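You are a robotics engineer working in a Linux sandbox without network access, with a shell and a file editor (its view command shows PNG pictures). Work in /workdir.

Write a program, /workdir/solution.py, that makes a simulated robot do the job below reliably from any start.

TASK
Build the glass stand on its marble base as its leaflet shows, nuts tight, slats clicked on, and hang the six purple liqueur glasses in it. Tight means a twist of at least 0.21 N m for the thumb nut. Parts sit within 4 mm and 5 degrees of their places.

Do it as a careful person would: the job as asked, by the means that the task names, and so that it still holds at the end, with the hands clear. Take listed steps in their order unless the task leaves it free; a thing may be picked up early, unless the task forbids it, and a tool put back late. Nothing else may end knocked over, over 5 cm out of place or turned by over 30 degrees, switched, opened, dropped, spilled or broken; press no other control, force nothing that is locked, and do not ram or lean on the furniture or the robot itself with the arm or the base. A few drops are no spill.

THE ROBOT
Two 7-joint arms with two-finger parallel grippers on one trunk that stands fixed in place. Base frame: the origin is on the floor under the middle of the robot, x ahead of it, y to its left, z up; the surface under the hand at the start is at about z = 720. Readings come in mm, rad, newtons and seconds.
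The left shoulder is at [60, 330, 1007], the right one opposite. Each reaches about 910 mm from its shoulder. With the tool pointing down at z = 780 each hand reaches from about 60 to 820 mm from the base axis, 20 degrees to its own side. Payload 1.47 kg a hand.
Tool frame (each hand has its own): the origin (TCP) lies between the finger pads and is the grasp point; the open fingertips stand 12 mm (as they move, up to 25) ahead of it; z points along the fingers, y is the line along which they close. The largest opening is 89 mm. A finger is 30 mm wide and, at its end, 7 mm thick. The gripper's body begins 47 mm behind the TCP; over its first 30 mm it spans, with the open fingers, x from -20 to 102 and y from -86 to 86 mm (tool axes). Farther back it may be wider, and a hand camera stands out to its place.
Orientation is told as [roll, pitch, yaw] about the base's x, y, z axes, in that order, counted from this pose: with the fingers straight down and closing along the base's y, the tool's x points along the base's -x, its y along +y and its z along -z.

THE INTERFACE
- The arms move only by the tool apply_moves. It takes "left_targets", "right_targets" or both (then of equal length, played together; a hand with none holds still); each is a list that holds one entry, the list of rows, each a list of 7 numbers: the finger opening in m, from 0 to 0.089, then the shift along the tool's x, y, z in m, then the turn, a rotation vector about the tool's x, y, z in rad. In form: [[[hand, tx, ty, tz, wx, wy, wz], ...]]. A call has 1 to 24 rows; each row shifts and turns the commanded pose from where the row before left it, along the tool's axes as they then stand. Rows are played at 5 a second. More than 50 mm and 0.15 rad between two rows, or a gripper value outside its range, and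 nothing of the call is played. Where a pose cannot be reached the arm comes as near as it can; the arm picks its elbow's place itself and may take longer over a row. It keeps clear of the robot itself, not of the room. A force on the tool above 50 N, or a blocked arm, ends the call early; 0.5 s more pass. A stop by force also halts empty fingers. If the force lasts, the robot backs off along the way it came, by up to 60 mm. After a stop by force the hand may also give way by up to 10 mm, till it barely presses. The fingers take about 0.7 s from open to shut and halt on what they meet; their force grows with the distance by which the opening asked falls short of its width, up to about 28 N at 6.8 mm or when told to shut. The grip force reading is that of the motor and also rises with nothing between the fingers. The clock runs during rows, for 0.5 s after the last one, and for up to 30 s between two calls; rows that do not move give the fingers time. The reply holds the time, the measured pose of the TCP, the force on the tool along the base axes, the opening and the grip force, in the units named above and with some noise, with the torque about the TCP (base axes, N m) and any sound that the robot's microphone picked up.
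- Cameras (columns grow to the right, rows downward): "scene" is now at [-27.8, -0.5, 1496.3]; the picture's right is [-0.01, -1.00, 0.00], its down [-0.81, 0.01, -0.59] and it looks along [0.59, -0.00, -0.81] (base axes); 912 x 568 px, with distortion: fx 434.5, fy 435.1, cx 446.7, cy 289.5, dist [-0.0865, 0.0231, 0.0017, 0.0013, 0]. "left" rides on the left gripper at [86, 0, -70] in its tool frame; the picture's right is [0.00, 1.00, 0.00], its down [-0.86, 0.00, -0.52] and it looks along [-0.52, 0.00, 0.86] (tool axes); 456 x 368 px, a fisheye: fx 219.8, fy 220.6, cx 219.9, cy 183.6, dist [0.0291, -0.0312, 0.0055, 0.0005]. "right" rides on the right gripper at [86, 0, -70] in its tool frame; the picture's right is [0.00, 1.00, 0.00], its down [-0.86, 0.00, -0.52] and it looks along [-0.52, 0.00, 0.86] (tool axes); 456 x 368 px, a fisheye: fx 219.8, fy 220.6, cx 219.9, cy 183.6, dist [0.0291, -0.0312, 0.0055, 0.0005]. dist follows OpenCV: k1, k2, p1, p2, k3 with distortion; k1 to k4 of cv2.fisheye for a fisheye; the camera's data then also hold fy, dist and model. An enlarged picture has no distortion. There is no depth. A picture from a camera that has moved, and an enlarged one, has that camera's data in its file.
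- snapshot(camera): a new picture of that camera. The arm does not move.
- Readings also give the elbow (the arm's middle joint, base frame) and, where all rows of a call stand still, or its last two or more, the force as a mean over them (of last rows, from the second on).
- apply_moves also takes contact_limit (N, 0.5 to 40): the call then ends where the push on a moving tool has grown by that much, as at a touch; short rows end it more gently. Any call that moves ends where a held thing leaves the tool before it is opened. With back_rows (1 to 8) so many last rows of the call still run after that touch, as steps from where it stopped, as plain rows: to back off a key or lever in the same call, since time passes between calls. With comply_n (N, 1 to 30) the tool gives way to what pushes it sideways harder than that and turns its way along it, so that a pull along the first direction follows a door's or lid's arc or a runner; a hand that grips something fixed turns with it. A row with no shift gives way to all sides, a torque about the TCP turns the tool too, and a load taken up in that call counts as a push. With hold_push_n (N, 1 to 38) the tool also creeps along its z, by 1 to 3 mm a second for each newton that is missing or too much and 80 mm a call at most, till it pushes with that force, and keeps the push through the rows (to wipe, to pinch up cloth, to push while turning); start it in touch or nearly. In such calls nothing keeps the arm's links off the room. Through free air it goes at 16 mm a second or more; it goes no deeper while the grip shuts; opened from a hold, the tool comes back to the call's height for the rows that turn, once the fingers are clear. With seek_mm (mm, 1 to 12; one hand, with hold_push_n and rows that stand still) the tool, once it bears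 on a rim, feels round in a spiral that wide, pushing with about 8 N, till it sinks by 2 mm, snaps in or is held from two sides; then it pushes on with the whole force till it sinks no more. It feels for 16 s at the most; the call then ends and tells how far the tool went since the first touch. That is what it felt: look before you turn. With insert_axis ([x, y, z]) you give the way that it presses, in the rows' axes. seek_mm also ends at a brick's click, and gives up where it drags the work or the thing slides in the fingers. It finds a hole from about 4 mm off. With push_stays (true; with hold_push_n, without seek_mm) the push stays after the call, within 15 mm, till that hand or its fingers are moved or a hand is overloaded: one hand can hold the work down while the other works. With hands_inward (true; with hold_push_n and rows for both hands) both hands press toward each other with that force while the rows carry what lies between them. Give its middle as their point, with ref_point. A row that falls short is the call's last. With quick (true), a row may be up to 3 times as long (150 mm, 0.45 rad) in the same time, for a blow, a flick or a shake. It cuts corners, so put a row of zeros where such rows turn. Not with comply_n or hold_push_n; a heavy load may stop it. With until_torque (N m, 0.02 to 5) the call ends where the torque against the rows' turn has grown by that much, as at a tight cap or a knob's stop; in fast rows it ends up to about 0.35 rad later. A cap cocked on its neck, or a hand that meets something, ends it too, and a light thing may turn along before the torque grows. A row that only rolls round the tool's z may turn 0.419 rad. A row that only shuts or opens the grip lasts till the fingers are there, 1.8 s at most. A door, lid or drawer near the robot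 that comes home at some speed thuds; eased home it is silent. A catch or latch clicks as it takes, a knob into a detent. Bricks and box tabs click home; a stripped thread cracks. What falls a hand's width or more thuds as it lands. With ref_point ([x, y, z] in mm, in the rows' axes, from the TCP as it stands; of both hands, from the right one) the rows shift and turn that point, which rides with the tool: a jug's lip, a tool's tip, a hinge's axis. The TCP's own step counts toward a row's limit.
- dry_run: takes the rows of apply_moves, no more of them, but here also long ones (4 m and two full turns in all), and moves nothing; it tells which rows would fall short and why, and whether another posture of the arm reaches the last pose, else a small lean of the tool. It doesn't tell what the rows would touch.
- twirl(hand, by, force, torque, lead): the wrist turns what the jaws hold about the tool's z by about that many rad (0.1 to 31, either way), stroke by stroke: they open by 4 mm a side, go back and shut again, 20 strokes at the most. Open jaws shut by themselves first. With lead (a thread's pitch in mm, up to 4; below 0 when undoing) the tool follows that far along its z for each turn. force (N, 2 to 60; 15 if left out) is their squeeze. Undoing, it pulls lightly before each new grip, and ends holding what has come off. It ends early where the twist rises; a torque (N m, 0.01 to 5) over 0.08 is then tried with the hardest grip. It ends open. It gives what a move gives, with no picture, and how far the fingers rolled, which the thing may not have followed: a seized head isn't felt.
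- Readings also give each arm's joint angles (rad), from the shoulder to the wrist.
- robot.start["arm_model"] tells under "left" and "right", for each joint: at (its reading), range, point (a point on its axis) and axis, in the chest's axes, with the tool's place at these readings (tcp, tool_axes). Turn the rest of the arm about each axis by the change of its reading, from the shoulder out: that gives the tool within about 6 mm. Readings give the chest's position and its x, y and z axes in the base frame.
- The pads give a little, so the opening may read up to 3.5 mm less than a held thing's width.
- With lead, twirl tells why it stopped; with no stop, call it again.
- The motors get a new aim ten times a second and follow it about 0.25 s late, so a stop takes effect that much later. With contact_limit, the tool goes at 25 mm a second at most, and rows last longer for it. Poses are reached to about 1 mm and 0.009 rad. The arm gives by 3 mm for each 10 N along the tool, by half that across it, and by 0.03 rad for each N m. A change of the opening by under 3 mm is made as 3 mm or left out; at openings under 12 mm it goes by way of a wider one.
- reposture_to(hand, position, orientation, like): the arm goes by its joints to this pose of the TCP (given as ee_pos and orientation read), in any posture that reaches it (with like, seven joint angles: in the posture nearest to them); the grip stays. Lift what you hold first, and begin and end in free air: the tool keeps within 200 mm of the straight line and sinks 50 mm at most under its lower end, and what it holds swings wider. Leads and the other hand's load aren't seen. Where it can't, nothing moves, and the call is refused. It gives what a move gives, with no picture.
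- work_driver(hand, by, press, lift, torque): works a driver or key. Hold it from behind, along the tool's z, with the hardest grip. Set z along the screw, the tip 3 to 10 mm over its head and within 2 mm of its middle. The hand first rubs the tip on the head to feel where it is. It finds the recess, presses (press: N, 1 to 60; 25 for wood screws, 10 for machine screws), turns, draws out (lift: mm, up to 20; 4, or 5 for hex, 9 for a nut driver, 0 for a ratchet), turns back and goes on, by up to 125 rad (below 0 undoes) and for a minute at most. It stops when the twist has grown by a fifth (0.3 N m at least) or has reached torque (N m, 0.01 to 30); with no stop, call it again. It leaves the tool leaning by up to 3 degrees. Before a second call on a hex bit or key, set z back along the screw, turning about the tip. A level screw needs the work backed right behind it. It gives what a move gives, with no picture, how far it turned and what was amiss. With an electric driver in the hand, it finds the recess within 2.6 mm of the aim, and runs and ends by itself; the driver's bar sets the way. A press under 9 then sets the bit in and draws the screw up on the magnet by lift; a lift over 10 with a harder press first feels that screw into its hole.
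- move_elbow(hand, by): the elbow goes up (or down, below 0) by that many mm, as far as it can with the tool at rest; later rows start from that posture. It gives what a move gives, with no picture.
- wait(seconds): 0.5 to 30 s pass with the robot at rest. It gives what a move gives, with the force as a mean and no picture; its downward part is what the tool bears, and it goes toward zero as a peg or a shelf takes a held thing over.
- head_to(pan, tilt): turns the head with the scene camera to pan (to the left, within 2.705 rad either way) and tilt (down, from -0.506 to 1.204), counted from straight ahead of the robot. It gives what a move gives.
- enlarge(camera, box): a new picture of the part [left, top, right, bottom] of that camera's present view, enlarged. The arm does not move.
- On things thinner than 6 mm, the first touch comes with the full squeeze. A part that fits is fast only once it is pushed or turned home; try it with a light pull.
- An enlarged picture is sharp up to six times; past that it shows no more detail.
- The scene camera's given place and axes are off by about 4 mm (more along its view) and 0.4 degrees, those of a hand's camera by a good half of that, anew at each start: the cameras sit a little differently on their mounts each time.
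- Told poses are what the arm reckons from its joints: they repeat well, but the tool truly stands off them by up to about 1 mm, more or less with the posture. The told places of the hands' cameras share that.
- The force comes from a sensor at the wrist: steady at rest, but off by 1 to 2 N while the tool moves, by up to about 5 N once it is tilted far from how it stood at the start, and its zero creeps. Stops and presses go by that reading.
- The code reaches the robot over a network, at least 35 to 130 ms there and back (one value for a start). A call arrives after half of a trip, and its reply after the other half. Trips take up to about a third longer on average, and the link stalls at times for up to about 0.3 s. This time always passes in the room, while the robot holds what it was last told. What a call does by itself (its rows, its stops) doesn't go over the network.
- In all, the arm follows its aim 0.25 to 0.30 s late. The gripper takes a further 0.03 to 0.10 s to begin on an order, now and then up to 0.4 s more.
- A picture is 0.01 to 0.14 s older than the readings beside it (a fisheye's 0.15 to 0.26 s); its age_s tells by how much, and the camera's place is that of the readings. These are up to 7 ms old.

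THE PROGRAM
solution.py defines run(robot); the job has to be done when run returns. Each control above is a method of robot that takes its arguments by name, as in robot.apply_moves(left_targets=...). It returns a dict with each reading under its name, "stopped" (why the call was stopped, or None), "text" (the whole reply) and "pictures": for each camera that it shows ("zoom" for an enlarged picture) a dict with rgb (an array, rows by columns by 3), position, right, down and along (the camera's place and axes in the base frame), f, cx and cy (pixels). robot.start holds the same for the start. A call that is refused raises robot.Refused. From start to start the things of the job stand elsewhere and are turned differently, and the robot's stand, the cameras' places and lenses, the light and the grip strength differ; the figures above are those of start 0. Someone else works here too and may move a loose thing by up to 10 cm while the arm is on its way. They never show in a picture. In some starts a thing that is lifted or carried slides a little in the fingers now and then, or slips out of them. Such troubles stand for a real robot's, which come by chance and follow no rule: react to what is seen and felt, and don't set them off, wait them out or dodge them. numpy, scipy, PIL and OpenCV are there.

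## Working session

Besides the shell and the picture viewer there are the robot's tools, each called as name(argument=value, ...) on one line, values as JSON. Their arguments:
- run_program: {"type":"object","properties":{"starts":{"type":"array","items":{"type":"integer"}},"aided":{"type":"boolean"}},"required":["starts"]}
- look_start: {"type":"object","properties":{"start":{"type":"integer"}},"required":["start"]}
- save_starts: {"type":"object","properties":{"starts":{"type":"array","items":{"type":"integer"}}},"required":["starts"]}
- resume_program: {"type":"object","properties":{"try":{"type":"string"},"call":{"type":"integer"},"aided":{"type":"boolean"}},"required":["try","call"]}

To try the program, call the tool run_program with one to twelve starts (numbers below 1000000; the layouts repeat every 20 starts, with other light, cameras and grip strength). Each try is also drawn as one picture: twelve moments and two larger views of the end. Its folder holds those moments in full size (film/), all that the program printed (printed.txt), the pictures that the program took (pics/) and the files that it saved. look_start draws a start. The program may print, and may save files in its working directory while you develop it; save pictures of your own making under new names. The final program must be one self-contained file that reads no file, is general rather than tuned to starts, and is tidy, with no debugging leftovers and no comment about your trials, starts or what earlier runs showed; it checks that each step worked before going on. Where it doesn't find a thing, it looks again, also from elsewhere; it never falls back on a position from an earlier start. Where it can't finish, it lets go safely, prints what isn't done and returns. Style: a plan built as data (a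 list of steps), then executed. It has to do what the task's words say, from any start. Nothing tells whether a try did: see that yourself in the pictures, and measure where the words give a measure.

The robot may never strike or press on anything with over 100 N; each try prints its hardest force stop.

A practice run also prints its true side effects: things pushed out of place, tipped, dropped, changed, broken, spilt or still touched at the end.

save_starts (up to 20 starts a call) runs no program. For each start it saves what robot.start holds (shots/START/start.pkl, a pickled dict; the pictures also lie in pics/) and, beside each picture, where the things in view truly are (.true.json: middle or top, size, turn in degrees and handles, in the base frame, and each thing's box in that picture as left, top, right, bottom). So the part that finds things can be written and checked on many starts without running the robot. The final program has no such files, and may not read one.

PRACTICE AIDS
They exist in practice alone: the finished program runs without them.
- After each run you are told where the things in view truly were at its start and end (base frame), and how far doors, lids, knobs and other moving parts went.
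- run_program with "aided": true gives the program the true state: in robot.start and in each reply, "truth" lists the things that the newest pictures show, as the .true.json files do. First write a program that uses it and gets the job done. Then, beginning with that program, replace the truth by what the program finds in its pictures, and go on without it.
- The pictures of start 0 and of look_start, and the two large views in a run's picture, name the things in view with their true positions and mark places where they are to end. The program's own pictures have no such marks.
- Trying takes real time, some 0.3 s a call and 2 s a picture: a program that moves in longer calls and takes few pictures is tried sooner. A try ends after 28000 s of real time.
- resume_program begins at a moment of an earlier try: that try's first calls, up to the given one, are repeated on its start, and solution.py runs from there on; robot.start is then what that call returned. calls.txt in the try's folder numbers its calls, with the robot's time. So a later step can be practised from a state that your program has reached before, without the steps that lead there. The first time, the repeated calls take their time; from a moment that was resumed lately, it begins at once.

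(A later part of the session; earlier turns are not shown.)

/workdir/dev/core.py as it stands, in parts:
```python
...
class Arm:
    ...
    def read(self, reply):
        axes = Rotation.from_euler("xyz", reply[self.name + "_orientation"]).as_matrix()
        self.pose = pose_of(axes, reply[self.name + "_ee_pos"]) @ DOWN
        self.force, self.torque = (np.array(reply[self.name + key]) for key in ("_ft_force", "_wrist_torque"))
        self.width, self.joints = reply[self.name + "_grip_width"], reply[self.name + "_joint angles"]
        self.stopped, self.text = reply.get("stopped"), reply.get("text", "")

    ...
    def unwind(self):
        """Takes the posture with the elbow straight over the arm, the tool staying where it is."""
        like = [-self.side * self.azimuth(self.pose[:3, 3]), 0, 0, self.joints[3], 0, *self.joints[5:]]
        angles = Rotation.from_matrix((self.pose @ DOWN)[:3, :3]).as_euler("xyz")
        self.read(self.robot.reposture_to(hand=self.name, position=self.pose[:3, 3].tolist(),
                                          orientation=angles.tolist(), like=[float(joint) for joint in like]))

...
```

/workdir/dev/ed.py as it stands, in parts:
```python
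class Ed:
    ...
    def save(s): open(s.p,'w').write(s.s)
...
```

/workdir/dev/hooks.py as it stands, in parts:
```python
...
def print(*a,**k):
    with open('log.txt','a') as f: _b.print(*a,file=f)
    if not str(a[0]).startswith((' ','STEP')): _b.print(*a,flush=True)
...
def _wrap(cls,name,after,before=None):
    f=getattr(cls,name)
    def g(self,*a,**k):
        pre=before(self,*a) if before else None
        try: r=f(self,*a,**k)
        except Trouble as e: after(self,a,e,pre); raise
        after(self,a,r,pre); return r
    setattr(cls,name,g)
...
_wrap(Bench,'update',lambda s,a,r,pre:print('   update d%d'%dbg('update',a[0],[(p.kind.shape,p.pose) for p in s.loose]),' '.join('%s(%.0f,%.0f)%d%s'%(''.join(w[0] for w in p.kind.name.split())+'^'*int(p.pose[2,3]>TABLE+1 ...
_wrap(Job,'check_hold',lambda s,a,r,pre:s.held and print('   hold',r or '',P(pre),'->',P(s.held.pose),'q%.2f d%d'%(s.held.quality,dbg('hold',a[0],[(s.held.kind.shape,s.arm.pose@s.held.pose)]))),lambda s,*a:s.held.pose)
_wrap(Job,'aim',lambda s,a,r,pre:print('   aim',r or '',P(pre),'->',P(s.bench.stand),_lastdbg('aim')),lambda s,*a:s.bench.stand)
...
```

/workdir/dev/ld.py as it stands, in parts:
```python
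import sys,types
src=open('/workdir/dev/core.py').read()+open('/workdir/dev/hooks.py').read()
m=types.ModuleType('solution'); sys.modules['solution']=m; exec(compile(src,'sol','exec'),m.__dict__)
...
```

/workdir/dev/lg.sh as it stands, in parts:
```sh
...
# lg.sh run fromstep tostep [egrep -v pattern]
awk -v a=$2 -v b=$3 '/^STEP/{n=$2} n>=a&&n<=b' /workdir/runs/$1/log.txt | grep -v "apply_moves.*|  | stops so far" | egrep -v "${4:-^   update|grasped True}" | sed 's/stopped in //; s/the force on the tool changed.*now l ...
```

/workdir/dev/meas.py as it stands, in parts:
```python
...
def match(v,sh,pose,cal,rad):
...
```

run_program(starts=[141,142,143,144,145,146,147,148,149,151,153,154])

```text
start 141: the program crashed; ended at 67 s after 45 calls; force stops 0; side effects: none; picture: runs/032_start141/film.png
truly, at the start (base frame, mm): 
truly, at the end (base frame, mm): 
DROP post hover at [496.  71. 785.] stand [119.   0.  65.]
Traceback (most recent call last):
  File "solution.py", line 1792, in g
    try: r=f(self,*a,**k)
           ~^^^^^^^^^^^^^
  File "solution.py", line 1254, in check_hold
    self.check_grip()
    ~~~~~~~~~~~~~~~^^
  File "solution.py", line 1151, in check_grip
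    raise Trouble(f"the {kind.name} slipped out of the fingers")
<run_path>.Trouble: the post slipped out of the fingers

During handling of the above exception, another exception occurred:

Traceback (most recent call last):
  File "solution.py", line 1867, in run
    try: _run2(robot)
         ~~~~~^^^^^^^
  File "solution.py", line 1833, in run
    for step in PLAN[:UNTIL]: job.perform(step)
                              ~~~~~~~~~~~^^^^^^
  File "solution.py", line 1792, in g
    try: r=f(self,*a,**k)
           ~^^^^^^^^^^^^^
  File "solution.py", line 1135, in perform
    return step.action(self, step)
           ~~~~~~~~~~~^^^^^^^^^^^^
  File "solution.py", line 1532, in mount
    self.aim(step, tool(step.hover))
    ~~~~~~~~^^^^^^^^^^^^^^^^^^^^^^^^
  File "solution.py", line 1792, in g
    try: r=f(self,*a,**k)
           ~^^^^^^^^^^^^^
  File "solution.py", line 1572, in aim
    self.check_hold(view)
    ~~~~~~~~~~~~~~~^^^^^^
  File "solution.py", line 1793, in g
    except Trouble as e: after(self,a,e,pre); raise
                         ~~~~~^^^^^^^^^^^^^^
  File "solution.py", line 1802, in <lambda>
    _wrap(Job,'check_hold',lambda s,a,r,pre:print('   hold',r or '',P(pre),'->',P(s.held.pose),'q%.2f d%d'%(s.held.quality,dbg('hold',a[0],[(s.held.kind.shape,s.arm.pose@s.held.pose)]))),lambda s,*a:s.held.pose)
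                                                                                  ^^^^^^^^^^^
AttributeError: 'NoneType' object has no attribute 'pose'

start 142: the program ran to its end; ended at 560 s after 203 calls; force stops 0; side effects: none; picture: runs/032_start142/film.png
truly, at the start (base frame, mm): 
truly, at the end (base frame, mm): 
DROP post rise at [556. 327. 905.] stand [140. 257. 185.]
Trying to stand the far post in its socket: the post slipped out of the fingers.
Trying to stand the near post in its socket: something is in the way.
Trying to stand the near post in its socket: something is in the way.
Trying to stand the near post in its socket: something is in the way.
Trying to stand the near post in its socket: something is in the way.
Trying to stand the near post in its socket: something is in the way.
FAILED could not stand the near post in its socket

start 143: the program crashed; ended at 80 s after 51 calls; force stops 0; side effects: none; picture: runs/032_start143/film.png
truly, at the start (base frame, mm): 
truly, at the end (base frame, mm): 
DROP post hover at [583. -38. 785.] stand [118.   0.  65.]
Traceback (most recent call last):
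  File "solution.py", line 1792, in g
    try: r=f(self,*a,**k)
           ~^^^^^^^^^^^^^
  File "solution.py", line 1254, in check_hold
    self.check_grip()
    ~~~~~~~~~~~~~~~^^
  File "solution.py", line 1151, in check_grip
    raise Trouble(f"the {kind.name} slipped out of the fingers")
<run_path>.Trouble: the post slipped out of the fingers

During handling of the above exception, another exception occurred:

Traceback (most recent call last):
  File "solution.py", line 1867, in run
    try: _run2(robot)
         ~~~~~^^^^^^^
  File "solution.py", line 1833, in run
    for step in PLAN[:UNTIL]: job.perform(step)
                              ~~~~~~~~~~~^^^^^^
  File "solution.py", line 1792, in g
    try: r=f(self,*a,**k)
           ~^^^^^^^^^^^^^
  File "solution.py", line 1135, in perform
    return step.action(self, step)
           ~~~~~~~~~~~^^^^^^^^^^^^
  File "solution.py", line 1532, in mount
    self.aim(step, tool(step.hover))
    ~~~~~~~~^^^^^^^^^^^^^^^^^^^^^^^^
  File "solution.py", line 1792, in g
    try: r=f(self,*a,**k)
           ~^^^^^^^^^^^^^
  File "solution.py", line 1572, in aim
    self.check_hold(view)
    ~~~~~~~~~~~~~~~^^^^^^
  File "solution.py", line 1793, in g
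    except Trouble as e: after(self,a,e,pre); raise
                         ~~~~~^^^^^^^^^^^^^^
  File "solution.py", line 1802, in <lambda>
    _wrap(Job,'check_hold',lambda s,a,r,pre:print('   hold',r or '',P(pre),'->',P(s.held.pose),'q%.2f d%d'%(s.held.quality,dbg('hold',a[0],[(s.held.kind.shape,s.arm.pose@s.held.pose)]))),lambda s,*a:s.held.pose)
                                                                                  ^^^^^^^^^^^
AttributeError: 'NoneType' object has no attribute 'pose'

start 144: the program ran to its end; ended at 1007 s after 383 calls; force stops 0; side effects: stems beam is still touched; picture: runs/032_start144/film.png
truly, at the start (base frame, mm): 
truly, at the end (base frame, mm): marble base middle [462.0, 143.0, 740.0], turned -91.0 degrees; square post middle [789.0, -164.0, 732.0], turned 150.0 degrees; square post middle [580.0, 140.0, 811.0], turned 179.0 degrees; cross beam middle [350.0, -27.0, 853.0], turned 180.0 degrees; purple liqueur glass middle [391.0, 272.0, 775.0], turned 83.0 degrees; purple liqueur glass middle [593.0, 318.0, 737.0], turned 148.0 degrees; purple liqueur glass middle [679.0, 401.0, 775.0], turned 110.0 degrees; purple liqueur glass middle [522.0, 305.0, 737.0], turned 125.0 degrees; purple liqueur glass middle [522.0, 354.0, 775.0], turned 99.0 degrees; purple liqueur glass middle [587.0, 346.0, 775.0], turned 71.0 degrees; thumb nut middle [346.0, 338.0, 727.0], turned -2.0 degrees; thumb nut middle [460.0, 412.0, 727.0], turned 71.0 degrees; hanger slat middle [389.0, -79.0, 730.0], turned 58.0 degrees; hanger slat middle [488.0, -82.0, 730.0], turned -83.0 degrees; hanger slat middle [567.0, -147.0, 730.0], turned -88.0 degrees; hanger slat middle [685.0, -138.0, 730.0], turned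 -123.0 degrees
DROP post fly at [579. 139. 905.] stand [118.   0. 185.]
Trying to stand the far post in its socket: the post slipped out of the fingers.
DROP post rise at [553. -31. 866.] stand [  95. -171.  146.]
Trying to stand the near post in its socket: the post slipped out of the fingers.
Trying to stand the near post in its socket: the lying post does not sit in the fingers as it should.
Trying to stand the near post in its socket: something is in the way.
Trying to stand the near post in its socket: something is in the way.
Trying to stand the near post in its socket: something is in the way.
FAILED could not stand the near post in its socket

start 145: the program ran to its end; ended at 1732 s after 836 calls; force stops 0; side effects: stems nut1 was dropped, not set down; stems post0 was dropped, not set down; stems beam was dropped, not set down; picture: runs/032_start145/film.png
truly, at the start (base frame, mm): 
truly, at the end (base frame, mm): marble base middle [525.0, -15.0, 740.0], turned -95.0 degrees; square post middle [408.0, -4.0, 811.0], turned -5.0 degrees; square post middle [642.0, -26.0, 811.0], turned 173.0 degrees; cross beam middle [525.0, -16.0, 868.0], turned -95.0 degrees; purple liqueur glass middle [349.0, 59.0, 775.0], turned 86.0 degrees; purple liqueur glass middle [721.0, 309.0, 775.0], turned 133.0 degrees; purple liqueur glass middle [590.0, 117.0, 775.0], turned 78.0 degrees; purple liqueur glass middle [373.0, 130.0, 737.0], turned 108.0 degrees; purple liqueur glass middle [360.0, 280.0, 775.0], turned 92.0 degrees; purple liqueur glass middle [539.0, 170.0, 775.0], turned 95.0 degrees; thumb nut middle [642.0, -26.0, 877.0], turned -60.0 degrees; thumb nut middle [359.0, -283.0, 734.0], turned 87.0 degrees; hanger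 slat middle [458.0, -277.0, 730.0], turned 58.0 degrees; hanger slat middle [351.0, -230.0, 730.0], turned 101.0 degrees; hanger slat middle [557.0, -246.0, 730.0], turned -91.0 degrees; hanger slat middle [621.0, -292.0, 730.0], turned 84.0 degrees
DROP post rise at [535. 280. 905.] stand [-15. 297. 185.]
Trying to stand the far post in its socket: the post slipped out of the fingers.
DROP post rise at [491. 199. 886.] stand [-53. 210. 166.]
Trying to stand the near post in its socket: the post slipped out of the fingers.
DROP beam rise at [ 570. -148.  886.] stand [  57. -128.  166.]
Trying to lay the beam on the studs: the beam slipped out of the fingers.
DROP nut rise at [ 327. -119.  846.] stand [-187. -122.  126.]
Trying to set the far nut on its stud: the nut slipped out of the fingers.
Trying to set the far nut on its stud: something is in the way.
Trying to set the far nut on its stud: something is in the way.
DROP nut fly at [ 367. -243.  903.] stand [-137. -240.  183.]
Trying to set the near nut on its stud: the nut slipped out of the fingers.
Trying to set the near nut on its stud: the lying nut lies where no hand can take it.
Trying to set the near nut on its stud: the lying nut lies where no hand can take it.
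Trying to set the near nut on its stud: the lying nut lies where no hand can take it.
Trying to set the near nut on its stud: the lying nut lies where no hand can take it.
FAILED could not set the near nut on its stud

start 146: the program crashed; ended at 1825 s after 870 calls; force stops 0; side effects: stems nut1 was dropped, not set down; stems post1 was dropped, not set down; stems post0 was dropped, not set down; picture: runs/032_start146/film.png
truly, at the start (base frame, mm): 
truly, at the end (base frame, mm): 
]
Trying to set the far nut on its stud: the nut slipped out of the fingers.
DROP nut rise at [289. 147. 904.] stand [-196.  114.  184.]
Trying to set the near nut on its stud: the nut slipped out of the fingers.
DROP slat rise at [ 444. -222.  905.] stand [ -40. -255.  185.]
Trying to click on slat 1: the slat slipped out of the fingers.
DROP slat rise at [ 527. -235.  847.] stand [  44. -266.  127.]
Trying to click on slat 2: the slat slipped out of the fingers.
DROP slat hover at [459.  33. 896.] stand [-27.   1. 176.]
Traceback (most recent call last):
  File "solution.py", line 1792, in g
    try: r=f(self,*a,**k)
           ~^^^^^^^^^^^^^
  File "solution.py", line 1254, in check_hold
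    self.check_grip()
    ~~~~~~~~~~~~~~~^^
  File "solution.py", line 1151, in check_grip
    raise Trouble(f"the {kind.name} slipped out of the fingers")
<run_path>.Trouble: the slat slipped out of the fingers

During handling of the above exception, another exception occurred:

Traceback (most recent call last):
  File "solution.py", line 1867, in run
    try: _run2(robot)
         ~~~~~^^^^^^^
  File "solution.py", line 1833, in run
    for step in PLAN[:UNTIL]: job.perform(step)
                              ~~~~~~~~~~~^^^^^^
  File "solution.py", line 1792, in g
    try: r=f(self,*a,**k)
           ~^^^^^^^^^^^^^
  File "solution.py", line 1135, in perform
    return step.action(self, step)
           ~~~~~~~~~~~^^^^^^^^^^^^
  File "solution.py", line 1532, in mount
    self.aim(step, tool(step.hover))
    ~~~~~~~~^^^^^^^^^^^^^^^^^^^^^^^^
  File "solution.py", line 1792, in g
    try: r=f(self,*a,**k)
           ~^^^^^^^^^^^^^
  File "solution.py", line 1572, in aim
    self.check_hold(view)
    ~~~~~~~~~~~~~~~^^^^^^
  File "solution.py", line 1793, in g
    except Trouble as e: after(self,a,e,pre); raise
                         ~~~~~^^^^^^^^^^^^^^
  File "solution.py", line 1802, in <lambda>
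    _wrap(Job,'check_hold',lambda s,a,r,pre:print('   hold',r or '',P(pre),'->',P(s.held.pose),'q%.2f d%d'%(s.held.quality,dbg('hold',a[0],[(s.held.kind.shape,s.arm.pose@s.held.pose)]))),lambda s,*a:s.held.pose)
                                                                                  ^^^^^^^^^^^
AttributeError: 'NoneType' object has no attribute 'pose'

start 147: the program crashed; ended at 770 s after 404 calls; force stops 0; side effects: none; picture: runs/032_start147/film.png
truly, at the start (base frame, mm): 
truly, at the end (base frame, mm): 
r post in its socket: the post slipped out of the fingers.
DROP post rise at [484. 214. 866.] stand [  3. 274. 146.]
Trying to stand the near post in its socket: the post slipped out of the fingers.
DROP beam fly at [482. -59. 906.] stand [  1.   0. 186.]
Trying to lay the beam on the studs: the beam slipped out of the fingers.
DROP nut rise at [ 300. -128.  904.] stand [-180.  -69.  184.]
Trying to set the far nut on its stud: the nut slipped out of the fingers.
DROP nut hover at [363. -58. 902.] stand [-118.    0.  182.]
Traceback (most recent call last):
  File "solution.py", line 1792, in g
    try: r=f(self,*a,**k)
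           ~^^^^^^^^^^^^^
  File "solution.py", line 1254, in check_hold
    self.check_grip()
    ~~~~~~~~~~~~~~~^^
  File "solution.py", line 1151, in check_grip
    raise Trouble(f"the {kind.name} slipped out of the fingers")
<run_path>.Trouble: the nut slipped out of the fingers

During handling of the above exception, another exception occurred:

Traceback (most recent call last):
  File "solution.py", line 1867, in run
    try: _run2(robot)
         ~~~~~^^^^^^^
  File "solution.py", line 1833, in run
    for step in PLAN[:UNTIL]: job.perform(step)
                              ~~~~~~~~~~~^^^^^^
  File "solution.py", line 1792, in g
    try: r=f(self,*a,**k)
           ~^^^^^^^^^^^^^
  File "solution.py", line 1135, in perform
    return step.action(self, step)
           ~~~~~~~~~~~^^^^^^^^^^^^
  File "solution.py", line 1532, in mount
    self.aim(step, tool(step.hover))
    ~~~~~~~~^^^^^^^^^^^^^^^^^^^^^^^^
  File "solution.py", line 1792, in g
    try: r=f(self,*a,**k)
           ~^^^^^^^^^^^^^
  File "solution.py", line 1572, in aim
    self.check_hold(view)
    ~~~~~~~~~~~~~~~^^^^^^
  File "solution.py", line 1793, in g
    except Trouble as e: after(self,a,e,pre); raise
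                         ~~~~~^^^^^^^^^^^^^^
  File "solution.py", line 1802, in <lambda>
    _wrap(Job,'check_hold',lambda s,a,r,pre:print('   hold',r or '',P(pre),'->',P(s.held.pose),'q%.2f d%d'%(s.held.quality,dbg('hold',a[0],[(s.held.kind.shape,s.arm.pose@s.held.pose)]))),lambda s,*a:s.held.pose)
                                                                                  ^^^^^^^^^^^
AttributeError: 'NoneType' object has no attribute 'pose'

start 148: the program ran to its end; ended at 2270 s after 628 calls; force stops 0; side effects: none; picture: runs/032_start148/film.png
truly, at the start (base frame, mm): 
truly, at the end (base frame, mm): 
DROP post rise at [497. 330. 905.] stand [ 52. 259. 185.]
Trying to stand the far post in its socket: the post slipped out of the fingers.
Trying to stand the near post in its socket: something is in the way.
DROP post fly at [332.  68. 904.] stand [-117.    0.  184.]
Trying to stand the near post in its socket: the post slipped out of the fingers.
Trying to stand the near post in its socket: no post could be picked up.
Trying to stand the near post in its socket: no post could be picked up.
Trying to stand the near post in its socket: no post could be picked up.
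FAILED could not stand the near post in its socket

start 149: the program ran to its end; ended at 1835 s after 933 calls; force stops 0; side effects: stems nut1 on the floor; stems nut1 was dropped, not set down; stems beam was dropped, not set down; stems post1 was dropped, not set down; picture: runs/032_start149/film.png
truly, at the start (base frame, mm): 
truly, at the end (base frame, mm): 
DROP post rise at [644. 219. 905.] stand [169. 204. 185.]
Trying to stand the far post in its socket: the post slipped out of the fingers.
The arm keeps its posture.
DROP post fly at [466. 150. 904.] stand [-10. 136. 184.]
Trying to stand the near post in its socket: the post slipped out of the fingers.
Trying to stand the near post in its socket: the lying post does not sit in the fingers as it should.
DROP beam fly at [476. -20. 905.] stand [ -1. -34. 185.]
Trying to lay the beam on the studs: the beam slipped out of the fingers.
DROP nut fly at [383. -56. 904.] stand [-95. -70. 184.]
Trying to set the far nut on its stud: the nut slipped out of the fingers.
Trying to set the near nut on its stud: the lying nut lies where no hand can take it.
Trying to set the near nut on its stud: no loose nut is to be seen.
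Trying to set the near nut on its stud: no loose nut is to be seen.
Trying to set the near nut on its stud: the lying nut lies where no hand can take it.
Trying to set the near nut on its stud: no loose nut is to be seen.
FAILED could not set the near nut on its stud

start 151: the program ran to its end; ended at 1817 s after 603 calls; force stops 0; side effects: stems beam is still touched; picture: runs/032_start151/film.png
truly, at the start (base frame, mm): 
truly, at the end (base frame, mm): 
DROP post rise at [638. 295. 885.] stand [175. 181. 165.]
Trying to stand the far post in its socket: the post slipped out of the fingers.
DROP post rise at [616. 344. 904.] stand [150. 227. 184.]
Trying to stand the near post in its socket: the post slipped out of the fingers.
The arm keeps its posture.
Trying to stand the near post in its socket: something is in the way.
DROP beam rise at [473.  12. 866.] stand [  35. -115.  146.]
Trying to lay the beam on the studs: the beam slipped out of the fingers.
Trying to lay the beam on the studs: something is in the way.
Trying to lay the beam on the studs: something is in the way.
Trying to lay the beam on the studs: something is in the way.
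Trying to lay the beam on the studs: the beam slipped out of the fingers.
FAILED could not lay the beam on the studs

start 153: the program crashed; ended at 151 s after 88 calls; force stops 0; side effects: none; picture: runs/032_start153/film.png
truly, at the start (base frame, mm): 
truly, at the end (base frame, mm): 
DROP post hover at [636. 112. 785.] stand [119.   0.  65.]
Traceback (most recent call last):
  File "solution.py", line 1792, in g
    try: r=f(self,*a,**k)
           ~^^^^^^^^^^^^^
  File "solution.py", line 1254, in check_hold
    self.check_grip()
    ~~~~~~~~~~~~~~~^^
  File "solution.py", line 1151, in check_grip
    raise Trouble(f"the {kind.name} slipped out of the fingers")
<run_path>.Trouble: the post slipped out of the fingers

During handling of the above exception, another exception occurred:

Traceback (most recent call last):
  File "solution.py", line 1867, in run
    try: _run2(robot)
         ~~~~~^^^^^^^
  File "solution.py", line 1833, in run
    for step in PLAN[:UNTIL]: job.perform(step)
                              ~~~~~~~~~~~^^^^^^
  File "solution.py", line 1792, in g
    try: r=f(self,*a,**k)
           ~^^^^^^^^^^^^^
  File "solution.py", line 1135, in perform
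    return step.action(self, step)
           ~~~~~~~~~~~^^^^^^^^^^^^
  File "solution.py", line 1532, in mount
    self.aim(step, tool(step.hover))
    ~~~~~~~~^^^^^^^^^^^^^^^^^^^^^^^^
  File "solution.py", line 1792, in g
    try: r=f(self,*a,**k)
           ~^^^^^^^^^^^^^
  File "solution.py", line 1572, in aim
    self.check_hold(view)
    ~~~~~~~~~~~~~~~^^^^^^
  File "solution.py", line 1793, in g
    except Trouble as e: after(self,a,e,pre); raise
                         ~~~~~^^^^^^^^^^^^^^
  File "solution.py", line 1802, in <lambda>
    _wrap(Job,'check_hold',lambda s,a,r,pre:print('   hold',r or '',P(pre),'->',P(s.held.pose),'q%.2f d%d'%(s.held.quality,dbg('hold',a[0],[(s.held.kind.shape,s.arm.pose@s.held.pose)]))),lambda s,*a:s.held.pose)
                                                                                  ^^^^^^^^^^^
AttributeError: 'NoneType' object has no attribute 'pose'

start 154: the program ran to its end; ended at 1568 s after 853 calls; force stops 0; side effects: stems nut0 is still touched; rack neck top is still touched; stems post0 was dropped, not set down; stems nut0 was dropped, not set down; stems beam was dropped, not set down; picture: runs/032_start154/film.png
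truly, at the start (base frame, mm): 
truly, at the end (base frame, mm): 
DROP post rise at [351. 244. 905.] stand [-155.  256.  185.]
Trying to stand the far post in its socket: the post slipped out of the fingers.
DROP post rise at [289. 188. 866.] stand [-215.  198.  146.]
Trying to stand the near post in its socket: the post slipped out of the fingers.
DROP beam fly at [498. -17. 905.] stand [ -0.  -1. 185.]
Trying to lay the beam on the studs: the beam slipped out of the fingers.
DROP nut rise at [616. 156. 846.] stand [112. 174. 126.]
Trying to set the far nut on its stud: the nut slipped out of the fingers.
Trying to set the near nut on its stud: the lying nut slipped out of the fingers.
Trying to set the near nut on its stud: no nut could be picked up.
Trying to set the near nut on its stud: something is in the way.
Trying to set the near nut on its stud: something is in the way.
Trying to set the near nut on its stud: something is in the way.
FAILED could not set the near nut on its stud
```

```bash
cd /workdir; python - <<'E'
s=open('dev/hooks.py').read()
s=s.replace("_wrap(Job,'check_hold',lambda s,a,r,pre:print(","_wrap(Job,'check_hold',lambda s,a,r,pre:s.held and print(")
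open('dev/hooks.py','w').write(s)
E
cat > dev/lf.sh <<'E'
#!/bin/bash
# lf.sh run fromstep tostep : compact log, updates reduced to fallen/raised finds of the step's kind
awk -v a=$2 -v b=$3 '/^STEP/{n=$2} n>=a&&n<=b' /workdir/runs/$1/log.txt | python -c "
import sys,re
pat=sys.argv[1]; last=None
for l in sys.stdin:
    if l.startswith('   update'):
        w=l.split(); k=[x for x in w[2:] if re.match(pat,x)]
        key=[re.sub(r'\d\d\d?\*?$','',x) for x in k]
        if key!=last: print('   upd',w[1],*k)
        last=key
    elif not l.startswith(('   locate True','   joints','   grasped True','      twist')) and 'reposture' not in l and 'UNWIND' not in l: print(l.rstrip().replace(' 720.0','')[:${W:-170}])
" "${4:-.}"
E
chmod +x dev/lf.sh; dev/lf.sh 032_start142 4 4 'l?p' | head -24; echo; dev/lf.sh 032_start144 3 4 'l?p'| head -60
```

```text
STEP 4 stand the near post in its socket  call 84 t 160 real 382
   measure (300.1 68.1 740.0|0 0 .008) -> (298.0 69.0 760.5|-.007 .011 .016) q0.35 d[28]
   CHECK PLACE []
   upd d29 lp(578,422)98*
   upd d30 lp(577,422)98*
   grasp left lying post (577.4 422.0 721.4|-.034 .010 1.285) tool (584.5 446.1 756.3|-0.513 0.151 1.285) room 38.4 play 9 wrist 1.07
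   close (577.4 422.0 721.4|-.034 .010 1.285) -> (577.5 422.9 721.4|-.034 .010 1.286) q0.88 d31
      #104  cont=5.0 [587.3, 456.3, 773.5] F [-0.7, 0.2, 2.2] w 32.7 | row 3 (left hand): TOUCH |
   grasped something is in the way w 32.7
Trying to stand the near post in its socket: something is in the way.
   upd d34 lp(580,425)78*
   measure (299.7 68.3 740.0|0 0 .007) -> (298.5 70.1 760.6|-.003 .005 .014) q0.28 d[37]
   CHECK PLACE []
   upd d38 lp(578,422)98*
   grasp left lying post (577.6 422.2 721.4|-.034 .010 1.285) tool (579.1 427.1 757.0|-0.513 0.151 1.285) room 39.1 play 9 wrist 1.10
   close (577.6 422.2 721.4|-.034 .010 1.285) -> (577.3 422.8 721.4|-.034 .010 1.285) q0.91 d40
      #127  cont=5.0 [583.5, 440.9, 782.4] F [-0.8, 0.1, 1.0] w 33.2 | row 3 (left hand): TOUCH |
   grasped something is in the way w 33.2
Trying to stand the near post in its socket: something is in the way.
   upd d43 lp(579,425)78*
   upd d45 lp(580,425)81*
   measure (299.6 68.3 740.0|0 0 .008) -> (298.4 70.3 760.8|0.001 .007 .003) q0.31 d[46]
   CHECK PLACE []
   upd d47 lp(577,424)91*

STEP 3 stand the far post in its socket  call 20 t 20 real 85
   upd d10 p(512,438)90* p(659,381)86*
   grasp left post (658.8 380.8|0.541) tool (658.8 380.8 829.8|0 0 0.541) room 42.7 play 9 wrist 0.46
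   close (658.8 380.8|0.541) -> (658.9 381.2|0.544) q0.76 d11
   hold  (-0.1 -0.7 109.6|0.002 .004 .004) -> (-.0 -1.0 109.2|0.007 .007 .003) q0.97 d12
      #40   [578.2, 139.4, 1014.7] F [0.1, -0.2, 0.3] w 27.4 |  | heard: thud
DROP post fly at [579. 139. 905.] stand [118.   0. 185.]
Trying to stand the far post in its socket: the post slipped out of the fingers.
   upd d15 lp^(512,88)76* p(515,442)83*
   upd d16 lp^(512,88)81* p(515,441)85*
   measure (579.4 139.0 740.0|0 0 -.023) -> (578.2 137.6 760.8|-.006 .007 -.025) q0.20 d[18]
   CHECK PLACE ['(511.6 88.3 741.4|0.033 -.012 -1.913)']
   upd d19 lp^(512,88)85 p(512,440)84*
   upd d20 lp^(512,88)85 p(511,439)74*
   grasp left post (511.4 439.5|-.030) tool (511.4 439.5 829.8|0 0 1.541) room 49.4 play 9 wrist 1.30
   close (511.4 439.5|-.030) -> (511.8 439.7|-.056) q0.66 d21
   hold  (-0.2 -0.4 109.9|-.002 0 .002) -> (-0.2 -0.3 109.8|-.001 .002 .002) q0.92 d22
   hold  (-0.2 -0.3 109.8|-.001 .002 .002) -> (0.8 -0.2 113.5|0.002 .013 .002) q0.97 d23
   hold  (0.8 -0.2 113.5|0.002 .013 .002) -> (0.9 -0.2 113.4|0.001 .013 .002) q0.97 d25
   aim  (462.2 141.2|-.023) -> (461.7 141.8|-.023) q0.97 d[26]
      #91  cont=4 [579.2, 139.5, 871.4] F [0.4, -0.2, -0.7] w 24.1 | row 4 (left hand): TOUCH |
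      #92  hold=12 seek=3 [581.0, 138.7, 852.4] F [-1.8, 2.4, 6.9] w 24.1 |  | the left tool went since the first touch: [1.1, -1.0, -1.0]
      #93  hold=12 [581.4, 139.0, 852.4] F [-3.4, 3.0, 10.5] w 24.1 |  |
   seated  (581.4 139.0 852.4|0.003 -.010 -.018) home (579.1 139.2 853.4|0.001 -.013 -.020)
   measure (579.7 139.1 740.0|0 0 -.023) -> (579.4 139.3 740.3|-.004 .001 -.009) q0.81 d[27]
STEP 4 stand the near post in its socket  call 97 t 194 real 422
   measure (343.7 144.4 740.0|0 0 -.023) -> (341.6 144.5 761.4|0.009 .013 -.027) q0.40 d[28]
   CHECK PLACE ['(511.6 88.3 741.4|0.033 -.012 -1.913)']
   upd d29 lp^(510,89)94*
   grasp left lying post (509.7 88.8 740.0|0 0 -1.934) tool (508.3 85.2 775.8|0.467 -0.178 1.208) room 7.2 play 9 wrist 1.71
   close (509.7 88.8 740.0|0 0 -1.934) -> (509.3 88.8 740.0|0 0 -1.934) q0.78 d31
   hold  (14.2 -0.4 33.3|0.003 0.499 3.137) -> (14.5 -0.2 31.5|0.002 0.495 3.138) q0.68 d32
   upd d33
   hold  (-54.3 .0 55.2|-.004 -1.076 3.138) -> (-54.9 -0.1 55.6|-.001 -1.082 3.140) q0.78 d34
      #127  cont=2.5 [527.8, -30.7, 795.8] F [0.6, 0.1, 0.3] w 24.1 | row 7 (left hand): TOUCH |
   put down  (487.8 -30.1 817.1|-.005 -1.086 3.137)
   upd d35 p(552,-31)95*
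   grasp right post (552.3 -30.9|-.031) tool (552.3 -30.9 829.8|0 0 -.031) room 53.4 play 9 wrist 0.58
   close (552.3 -30.9|-.031) -> (552.8 -31.2|-.031) q0.72 d37
   hold  (-0.3 0.7 109.3|0.003 .002 -.006) -> (-0.1 0.5 109.5|-.007 .011 -.007) q0.96 d38
      #151   [552.5, -32.2, 975.3] F [-0.2, -0.1, 0.0] w 27.4 |  | heard: thud
DROP post rise at [553. -31. 866.] stand [  95. -171.  146.]
Trying to stand the near post in its socket: the post slipped out of the fingers.
   upd d41 lp(671,-19)88*
   upd d42 lp(671,-20)89*
   measure (343.8 146.3 740.0|0 0 -.027) -> (344.2 144.7 755.3|0 0 -.019) q0.35 d[44]
   CHECK PLACE []
   SET ASIDE lying post (671.0 -19.7|0.039)
   upd d45 lp(665,-19)88*
   upd d46 lp(666,-18)92* lp(581,32)60*
   grasp right lying post (666.1 -18.5|0.038) tool (659.6 -18.7 766.1|0.004 -0.100 .038) room 17.8 play 9 wrist 0.44
   close (666.1 -18.5|0.038) -> (665.0 -19.1|0.039) q0.90 d47
   hold  (-1.9 -0.4 46.7|0.003 0.101 -.004) -> (-2.0 -0.3 45.6|0.003 .085 0) q0.93 d48
   upd d49 lp(581,32)60
   hold  (-2.0 -0.3 45.6|0.003 .085 0) -> (-1.7 -0.3 45.6|0.003 .087 .001) q0.90 d50
      #193  cont=2.5 [733.4, -195.0, 766.9] F [-0.3, -0.2, 0.3] w 24.1 | row 7 (right hand): TOUCH |
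   put down  (735.0 -192.1 811.8|-.076 .042 -2.096)
   upd d51 lp(731,-201)99* lp(581,32)60
   grasp right lying post (730.8 -201.2 721.4|0.030 -.018 -2.102) tool (718.1 -222.9 756.3|0.461 -0.271 -2.102) room 15.2 play 9 wrist 2.26
   close (730.8 -201.2 721.4|0.030 -.018 -2.102) -> (766.5 -155.1 738.4|0.184 -0.101 -2.074) q0.42 d53
```

```bash
cd /workdir; dev/lf.sh 032_start148 4 4 'l?p' | head -60; echo;  dev/lf.sh 032_start151 4 5 'l?[pb]' | head -70
```

```text
STEP 4 stand the near post in its socket  call 95 t 184 real 419
   measure (331.9 68.0 740.0|0 0 .017) -> (330.3 67.8 760.7|-.010 .012 .014) q0.32 d[28]
   CHECK PLACE []
   SEARCH post
   upd d29
   upd d35 lp(315,607)60*
   upd d36
   SEARCH post
   upd d44 lp(315,594)60*
   grasp left lying post (315.3 593.7 724.2|0.105 .006 -1.513) tool (315.7 586.1 759.3|0.604 .035 -1.513) room 39.7 play 9 wrist 3.98
   close (315.3 593.7 724.2|0.105 .006 -1.513) -> (315.4 591.6 722.5|-.035 -.002 -1.499) q0.22 d47
   upd d48
   grasped False w 32.7
   SEARCH post
   upd d55 lp(315,606)60*
   upd d56
   SEARCH post
   upd d64 lp(315,608)60*
   upd d65
   SEARCH post
   upd d74 lp(534,243)84*
   upd d75 lp(535,245)97*
   upd d76 lp(536,245)92*
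   SET ASIDE glass (503.1 245.1|0)
   grasp left glass (503.6 246.0|0) tool (503.6 246.0 843.2|0 0 1.309) room 18.4 play 9 wrist 1.50
   close (503.6 246.0|0) -> (503.4 246.4|0) q0.72 d78
   hold  (-0.5 0.4 123.3|0.003 0 .004) -> (-0.5 -.0 123.5|0.003 -.001 .004) q0.82 d79
   hold  (-0.5 -.0 123.5|0.003 -.001 .004) -> (-0.5 0.5 123.1|-.002 0 .004) q0.81 d81
      #323  cont=2.5 [350.4, 359.7, 843.1] F [-0.3, 0.3, -0.3] w 35.6 | row 8 (left hand): TOUCH |
   put down  (350.2 359.9 887.8|-.005 .002 0.789)
   upd d83 lp(535,245)95*
   SET ASIDE glass (528.2 186.0|0)
   grasp left glass (527.9 186.6|0) tool (527.9 186.6 843.2|0 0 0.524) room 27.8 play 9 wrist 0.82
   close (527.9 186.6|0) -> (527.9 187.2|0) q0.73 d85
   hold  (-0.1 -0.7 123.9|0.003 -.004 -.002) -> (-0.1 -0.9 123.7|0.007 -.003 -.002) q0.80 d86
   hold  (-0.1 -0.9 123.7|0.007 -.003 -.002) -> (0.3 -0.8 123.8|0.008 -.001 -.002) q0.86 d88
      #357  cont=5.0 [329.9, 550.0, 911.7] F [-0.2, 0.0, 0.0] w 35.1 | row 9 (left hand): TOUCH |
   put down something is in the way (329.9 550.0 911.7|-.003 .009 1.573)
Trying to stand the near post in its socket: something is in the way.
   upd d91 lp(530,244)69*
   upd d92 lp(529,244)69*
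   hold  (0.3 -0.8 123.8|0.008 -.001 -.002) -> (0.2 -1.0 123.7|0.008 -.001 -.002) q0.94 d95
      #372  cont=2.5 [550.7, -110.2, 843.7] F [-0.4, 0.0, 0.4] w 35.1 | row 8 (left hand): TOUCH |
   put down  (550.5 -110.1 888.3|0.009 .004 .003)
   measure (331.3 67.8 740.0|0 0 .016) -> (330.2 67.8 760.6|-.010 .006 .009) q0.33 d[96]
   CHECK PLACE []
   upd d97 lp(536,245)100*
   grasp right lying post (535.6 244.7 721.4|0.033 .011 -1.252) tool (537.2 239.9 757.0|0.508 0.168 -1.252) room 8.8 play 9 wrist 2.13
   close (535.6 244.7 721.4|0.033 .011 -1.252) -> (535.0 244.4 721.4|0.033 .011 -1.253) q0.95 d99
   hold  (-14.2 -0.1 33.7|0.003 -0.506 .001) -> (-14.2 0.1 33.5|0.003 -0.507 .001) q0.92 d100
   upd d101
   hold  (54.3 .0 58.0|0.001 1.063 .001) -> (54.5 -0.4 58.2|0.004 1.063 -.002) q0.92 d102
      #405  cont=5.0 [550.4, 277.0, 808.7] F [1.5, 0.3, -0.5] w 24.0 |  | the right wrist leant on something, up to 9 N
      #406  cont=2.5 [559.8, 282.1, 812.4] F [1.4, 0.4, -0.9] w 24.0 | row 13 (right hand): the arm was blocked (hand on something outside) | the right wrist leant on som
      #407   [560.0, 282.1, 812.6] F [1.3, 0.4, -0.4] w 33.2 |  | hardest press of base, trunk or arm so far: 45 N
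      #408   [558.9, 242.4, 832.8] F [1.2, 0.7, -0.2] w 33.2 |  | the right wrist leant on something, up to 12 N hardest press of base, trunk or arm so far: 45 N
   put down  (558.9 242.4 832.8|1.088 -.023 1.567)
      #409   [558.6, 241.7, 969.3] F [0.8, 0.3, -0.4] w 33.2 |  | hardest press of base, trunk or arm so far: 45 N
      #410   [396.8, -267.9, 1011.1] F [0.9, 0.2, 0.5] w 33.2 |  | hardest press of base, trunk or arm so far: 45 N
      #411   [329.5, -480.4, 1028.1] F [0.7, 0.4, 1.0] w 33.2 |  | hardest press of base, trunk or arm so far: 45 N

STEP 4 stand the near post in its socket  call 94 t 174 real 379
   measure (329.8 140.7 740.0|0 0 -.087) -> (329.9 139.7 757.7|0.007 0 -.082) q0.30 d[28]
   CHECK PLACE []
   upd d29 b(475,12)91 p(617,344)85*
   grasp left post (616.5 344.4|-0.423) tool (616.5 344.4 829.8|0 0 1.148) room 25.8 play 9 wrist 1.12
   close (616.5 344.4|-0.423) -> (616.6 344.1|-0.415) q0.69 d31
   hold  (0.5 -1.3 110.1|0.007 0 .002) -> (1.0 -0.7 110.5|0.011 .012 .003) q0.93 d32
      #120   [616.1, 344.9, 1014.9] F [-0.2, -0.3, -0.2] w 27.3 |  | heard: thud
DROP post rise at [616. 344. 904.] stand [150. 227. 184.]
Trying to stand the near post in its socket: the post slipped out of the fingers.
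   upd d35 b(475,12)92* lp(676,456)82*
   upd d36 b(474,12)90* lp(676,456)82
   measure (329.8 140.2 740.0|0 0 -.087) -> (328.5 139.0 761.0|0.007 .009 -.085) q0.32 d[38]
   CHECK PLACE []
   upd d39 b(474,12)89 lp(671,452)94*
   upd d40 b(474,12)89 lp(671,454)90*
   SET ASIDE lying post (671.1 453.6 721.4|-.034 .010 1.284)
   upd d41 b(474,12)89 lp(671,453)94*
   upd d42 b(474,12)89 lp(671,454)97*
   grasp left lying post (671.0 453.6|1.281) tool (675.7 469.2 764.5|-.048 .014 1.281) room 13.6 play 9 wrist 1.06
   close (671.0 453.6|1.281) -> (670.7 453.6|1.283) q0.95 d43
   hold  (14.4 0.2 45.6|0.002 -.049 .005) -> (14.1 0.2 45.2|0.002 -.060 .002) q0.95 d44
The arm keeps its posture.
   upd d45 b(474,12)89
   hold  (14.1 0.2 45.2|0.002 -.060 .002) -> (14.6 0.1 45.2|0.002 -.058 .002) q0.96 d46
      #166  cont=2.5 [351.7, 394.4, 765.2] F [0.0, -0.5, 0.1] w 23.9 | row 7 (left hand): TOUCH |
   put down  (350.5 397.4 810.5|-.056 -.025 2.096)
   upd d47 b(474,12)89 lp(361,380)99*
   grasp left lying post (360.9 380.1 721.4|-.030 -.018 2.096) tool (358.4 384.5 757.0|-0.463 -0.268 2.096) room 20.6 play 9 wrist 1.91
   close (360.9 380.1 721.4|-.030 -.018 2.096) -> (360.6 380.0|2.096) q0.97 d49
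   hold  (-13.5 .0 33.9|-.002 -0.503 0) -> (-13.3 .0 33.6|-.002 -0.503 -.001) q0.95 d50
   upd d51 b(474,12)89
   hold  (55.2 -.0 57.8|0 1.068 -.001) -> (53.9 0.3 61.0|-.001 1.026 0) q0.94 d52
      #198  cont=5.0 [359.4, 404.4, 817.2] F [0.4, -0.3, -1.0] w 23.9 | row 12 (left hand): TOUCH |
   put down something is in the way (359.4 404.4 817.2|-1.026 .007 -1.576)
Trying to stand the near post in its socket: something is in the way.
   upd d56 b(475,12)90*
   hold  (53.9 0.3 61.0|-.001 1.026 0) -> (54.4 0.1 58.9|0.001 1.039 -.002) q0.93 d59
      #214  cont=2.5 [300.3, -42.8, 796.3] F [-0.2, -0.5, 0.8] w 23.9 | row 8 (left hand): TOUCH |
   put down  (299.7 -82.3 819.2|1.038 .004 1.573)
   measure (329.9 140.4 740.0|0 0 -.086) -> (328.3 140.2 760.8|0.016 .011 -.086) q0.39 d[60]
   CHECK PLACE []
   upd d61 b(474,11)83* p(300,-21)90*
   grasp right post (299.8 -20.5|0.011) tool (299.8 -20.5 829.8|0 0 .011) room 67.4 play 9 wrist 0.90
   close (299.8 -20.5|0.011) -> (300.2 -20.8|0.021) q0.70 d63
   hold  (-0.4 0.2 110.0|0.002 -.003 .002) -> (0.2 0.2 110.2|0 .005 .002) q0.93 d64
   hold  (0.2 0.2 110.2|0 .005 .002) -> (0.2 -0.1 110.2|-.001 .006 .002) q0.94 d65
   hold  (0.2 -0.1 110.2|-.001 .006 .002) -> (0.4 0.2 110.2|-.001 .006 .002) q0.95 d67
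   aim  (448.3 129.0|-.087) -> (447.9 129.4|-.087) q0.98 d[68]
      #256  cont=4 [329.9, 139.5, 849.9] F [-0.1, 0.3, 0.5] w 23.9 | row 9 (right hand): TOUCH |
      #257  hold=12 [330.9, 140.0, 849.5] F [-1.7, -2.5, 11.3] w 23.9 |  |
   seated  (330.9 140.0 849.5|0.004 -.002 -.091) home (330.0 139.6 850.2|-.002 -.006 -.085)
   measure (330.4 139.6 740.0|0 0 -.087) -> (330.0 139.6 740.1|-.002 .001 -.088) q0.81 d[69]
STEP 5 lay the beam on the studs  call 261 t 585 real 1315
   upd d70 b(473,12)94*
   grasp left beam (473.1 11.8|-.002) tool (473.1 11.8 748.8|0 0 -.002) room 13.9 play 9 wrist 0.65
   close (473.1 11.8|-.002) -> (472.8 11.7|-.004) q0.94 d71
   hold  (-0.4 -0.5 29.2|0.002 .005 -.005) -> (-0.5 -0.1 29.2|0.002 .004 -.003) q0.91 d72
      #281   [472.1, 12.2, 895.4] F [-0.2, -0.2, -0.8] w 27.3 |  | heard: thud
DROP beam rise at [473.  12. 866.] stand [  35. -115.  146.]
Trying to lay the beam on the studs: the beam slipped out of the fingers.
   upd d75
   measure (447.4 129.6 852.0|0 0 -.089) -> (447.7 129.9 873.1|-.001 -.002 -.072) q0.28 d[78]
   CHECK PLACE []
   SEARCH beam
   upd d81 b(477,-5)57*
   grasp right beam (476.8 -4.6|3.011) tool (476.8 -4.6 748.8|0 0 -0.131) room 7.6 play 9 wrist 0.79
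   close (476.8 -4.6|3.011) -> (476.7 -3.7|3.009) q0.46 d84
      #320  cont=5.0 [476.0, -3.5, 753.3] F [-0.2, 0.0, 0.3] w 33.3 | row 3 (right hand): TOUCH |
   grasped something is in the way w 33.3Traceback (most recent call last):
  File "<string>", line 10, in <module>
    elif not l.startswith(('   locate True','   joints','   grasped True','      twist')) and 'reposture' not in l and 'UNWIND' not in l: print(l.rstrip().replace(' 720.0','')[:170])
                                                                                                                                          ~~~~~^^^^^^^^^^^^^^^^^^^^^^^^^^^^^^^^^^^^^^^
BrokenPipeError: [Errno 32] Broken pipe
```

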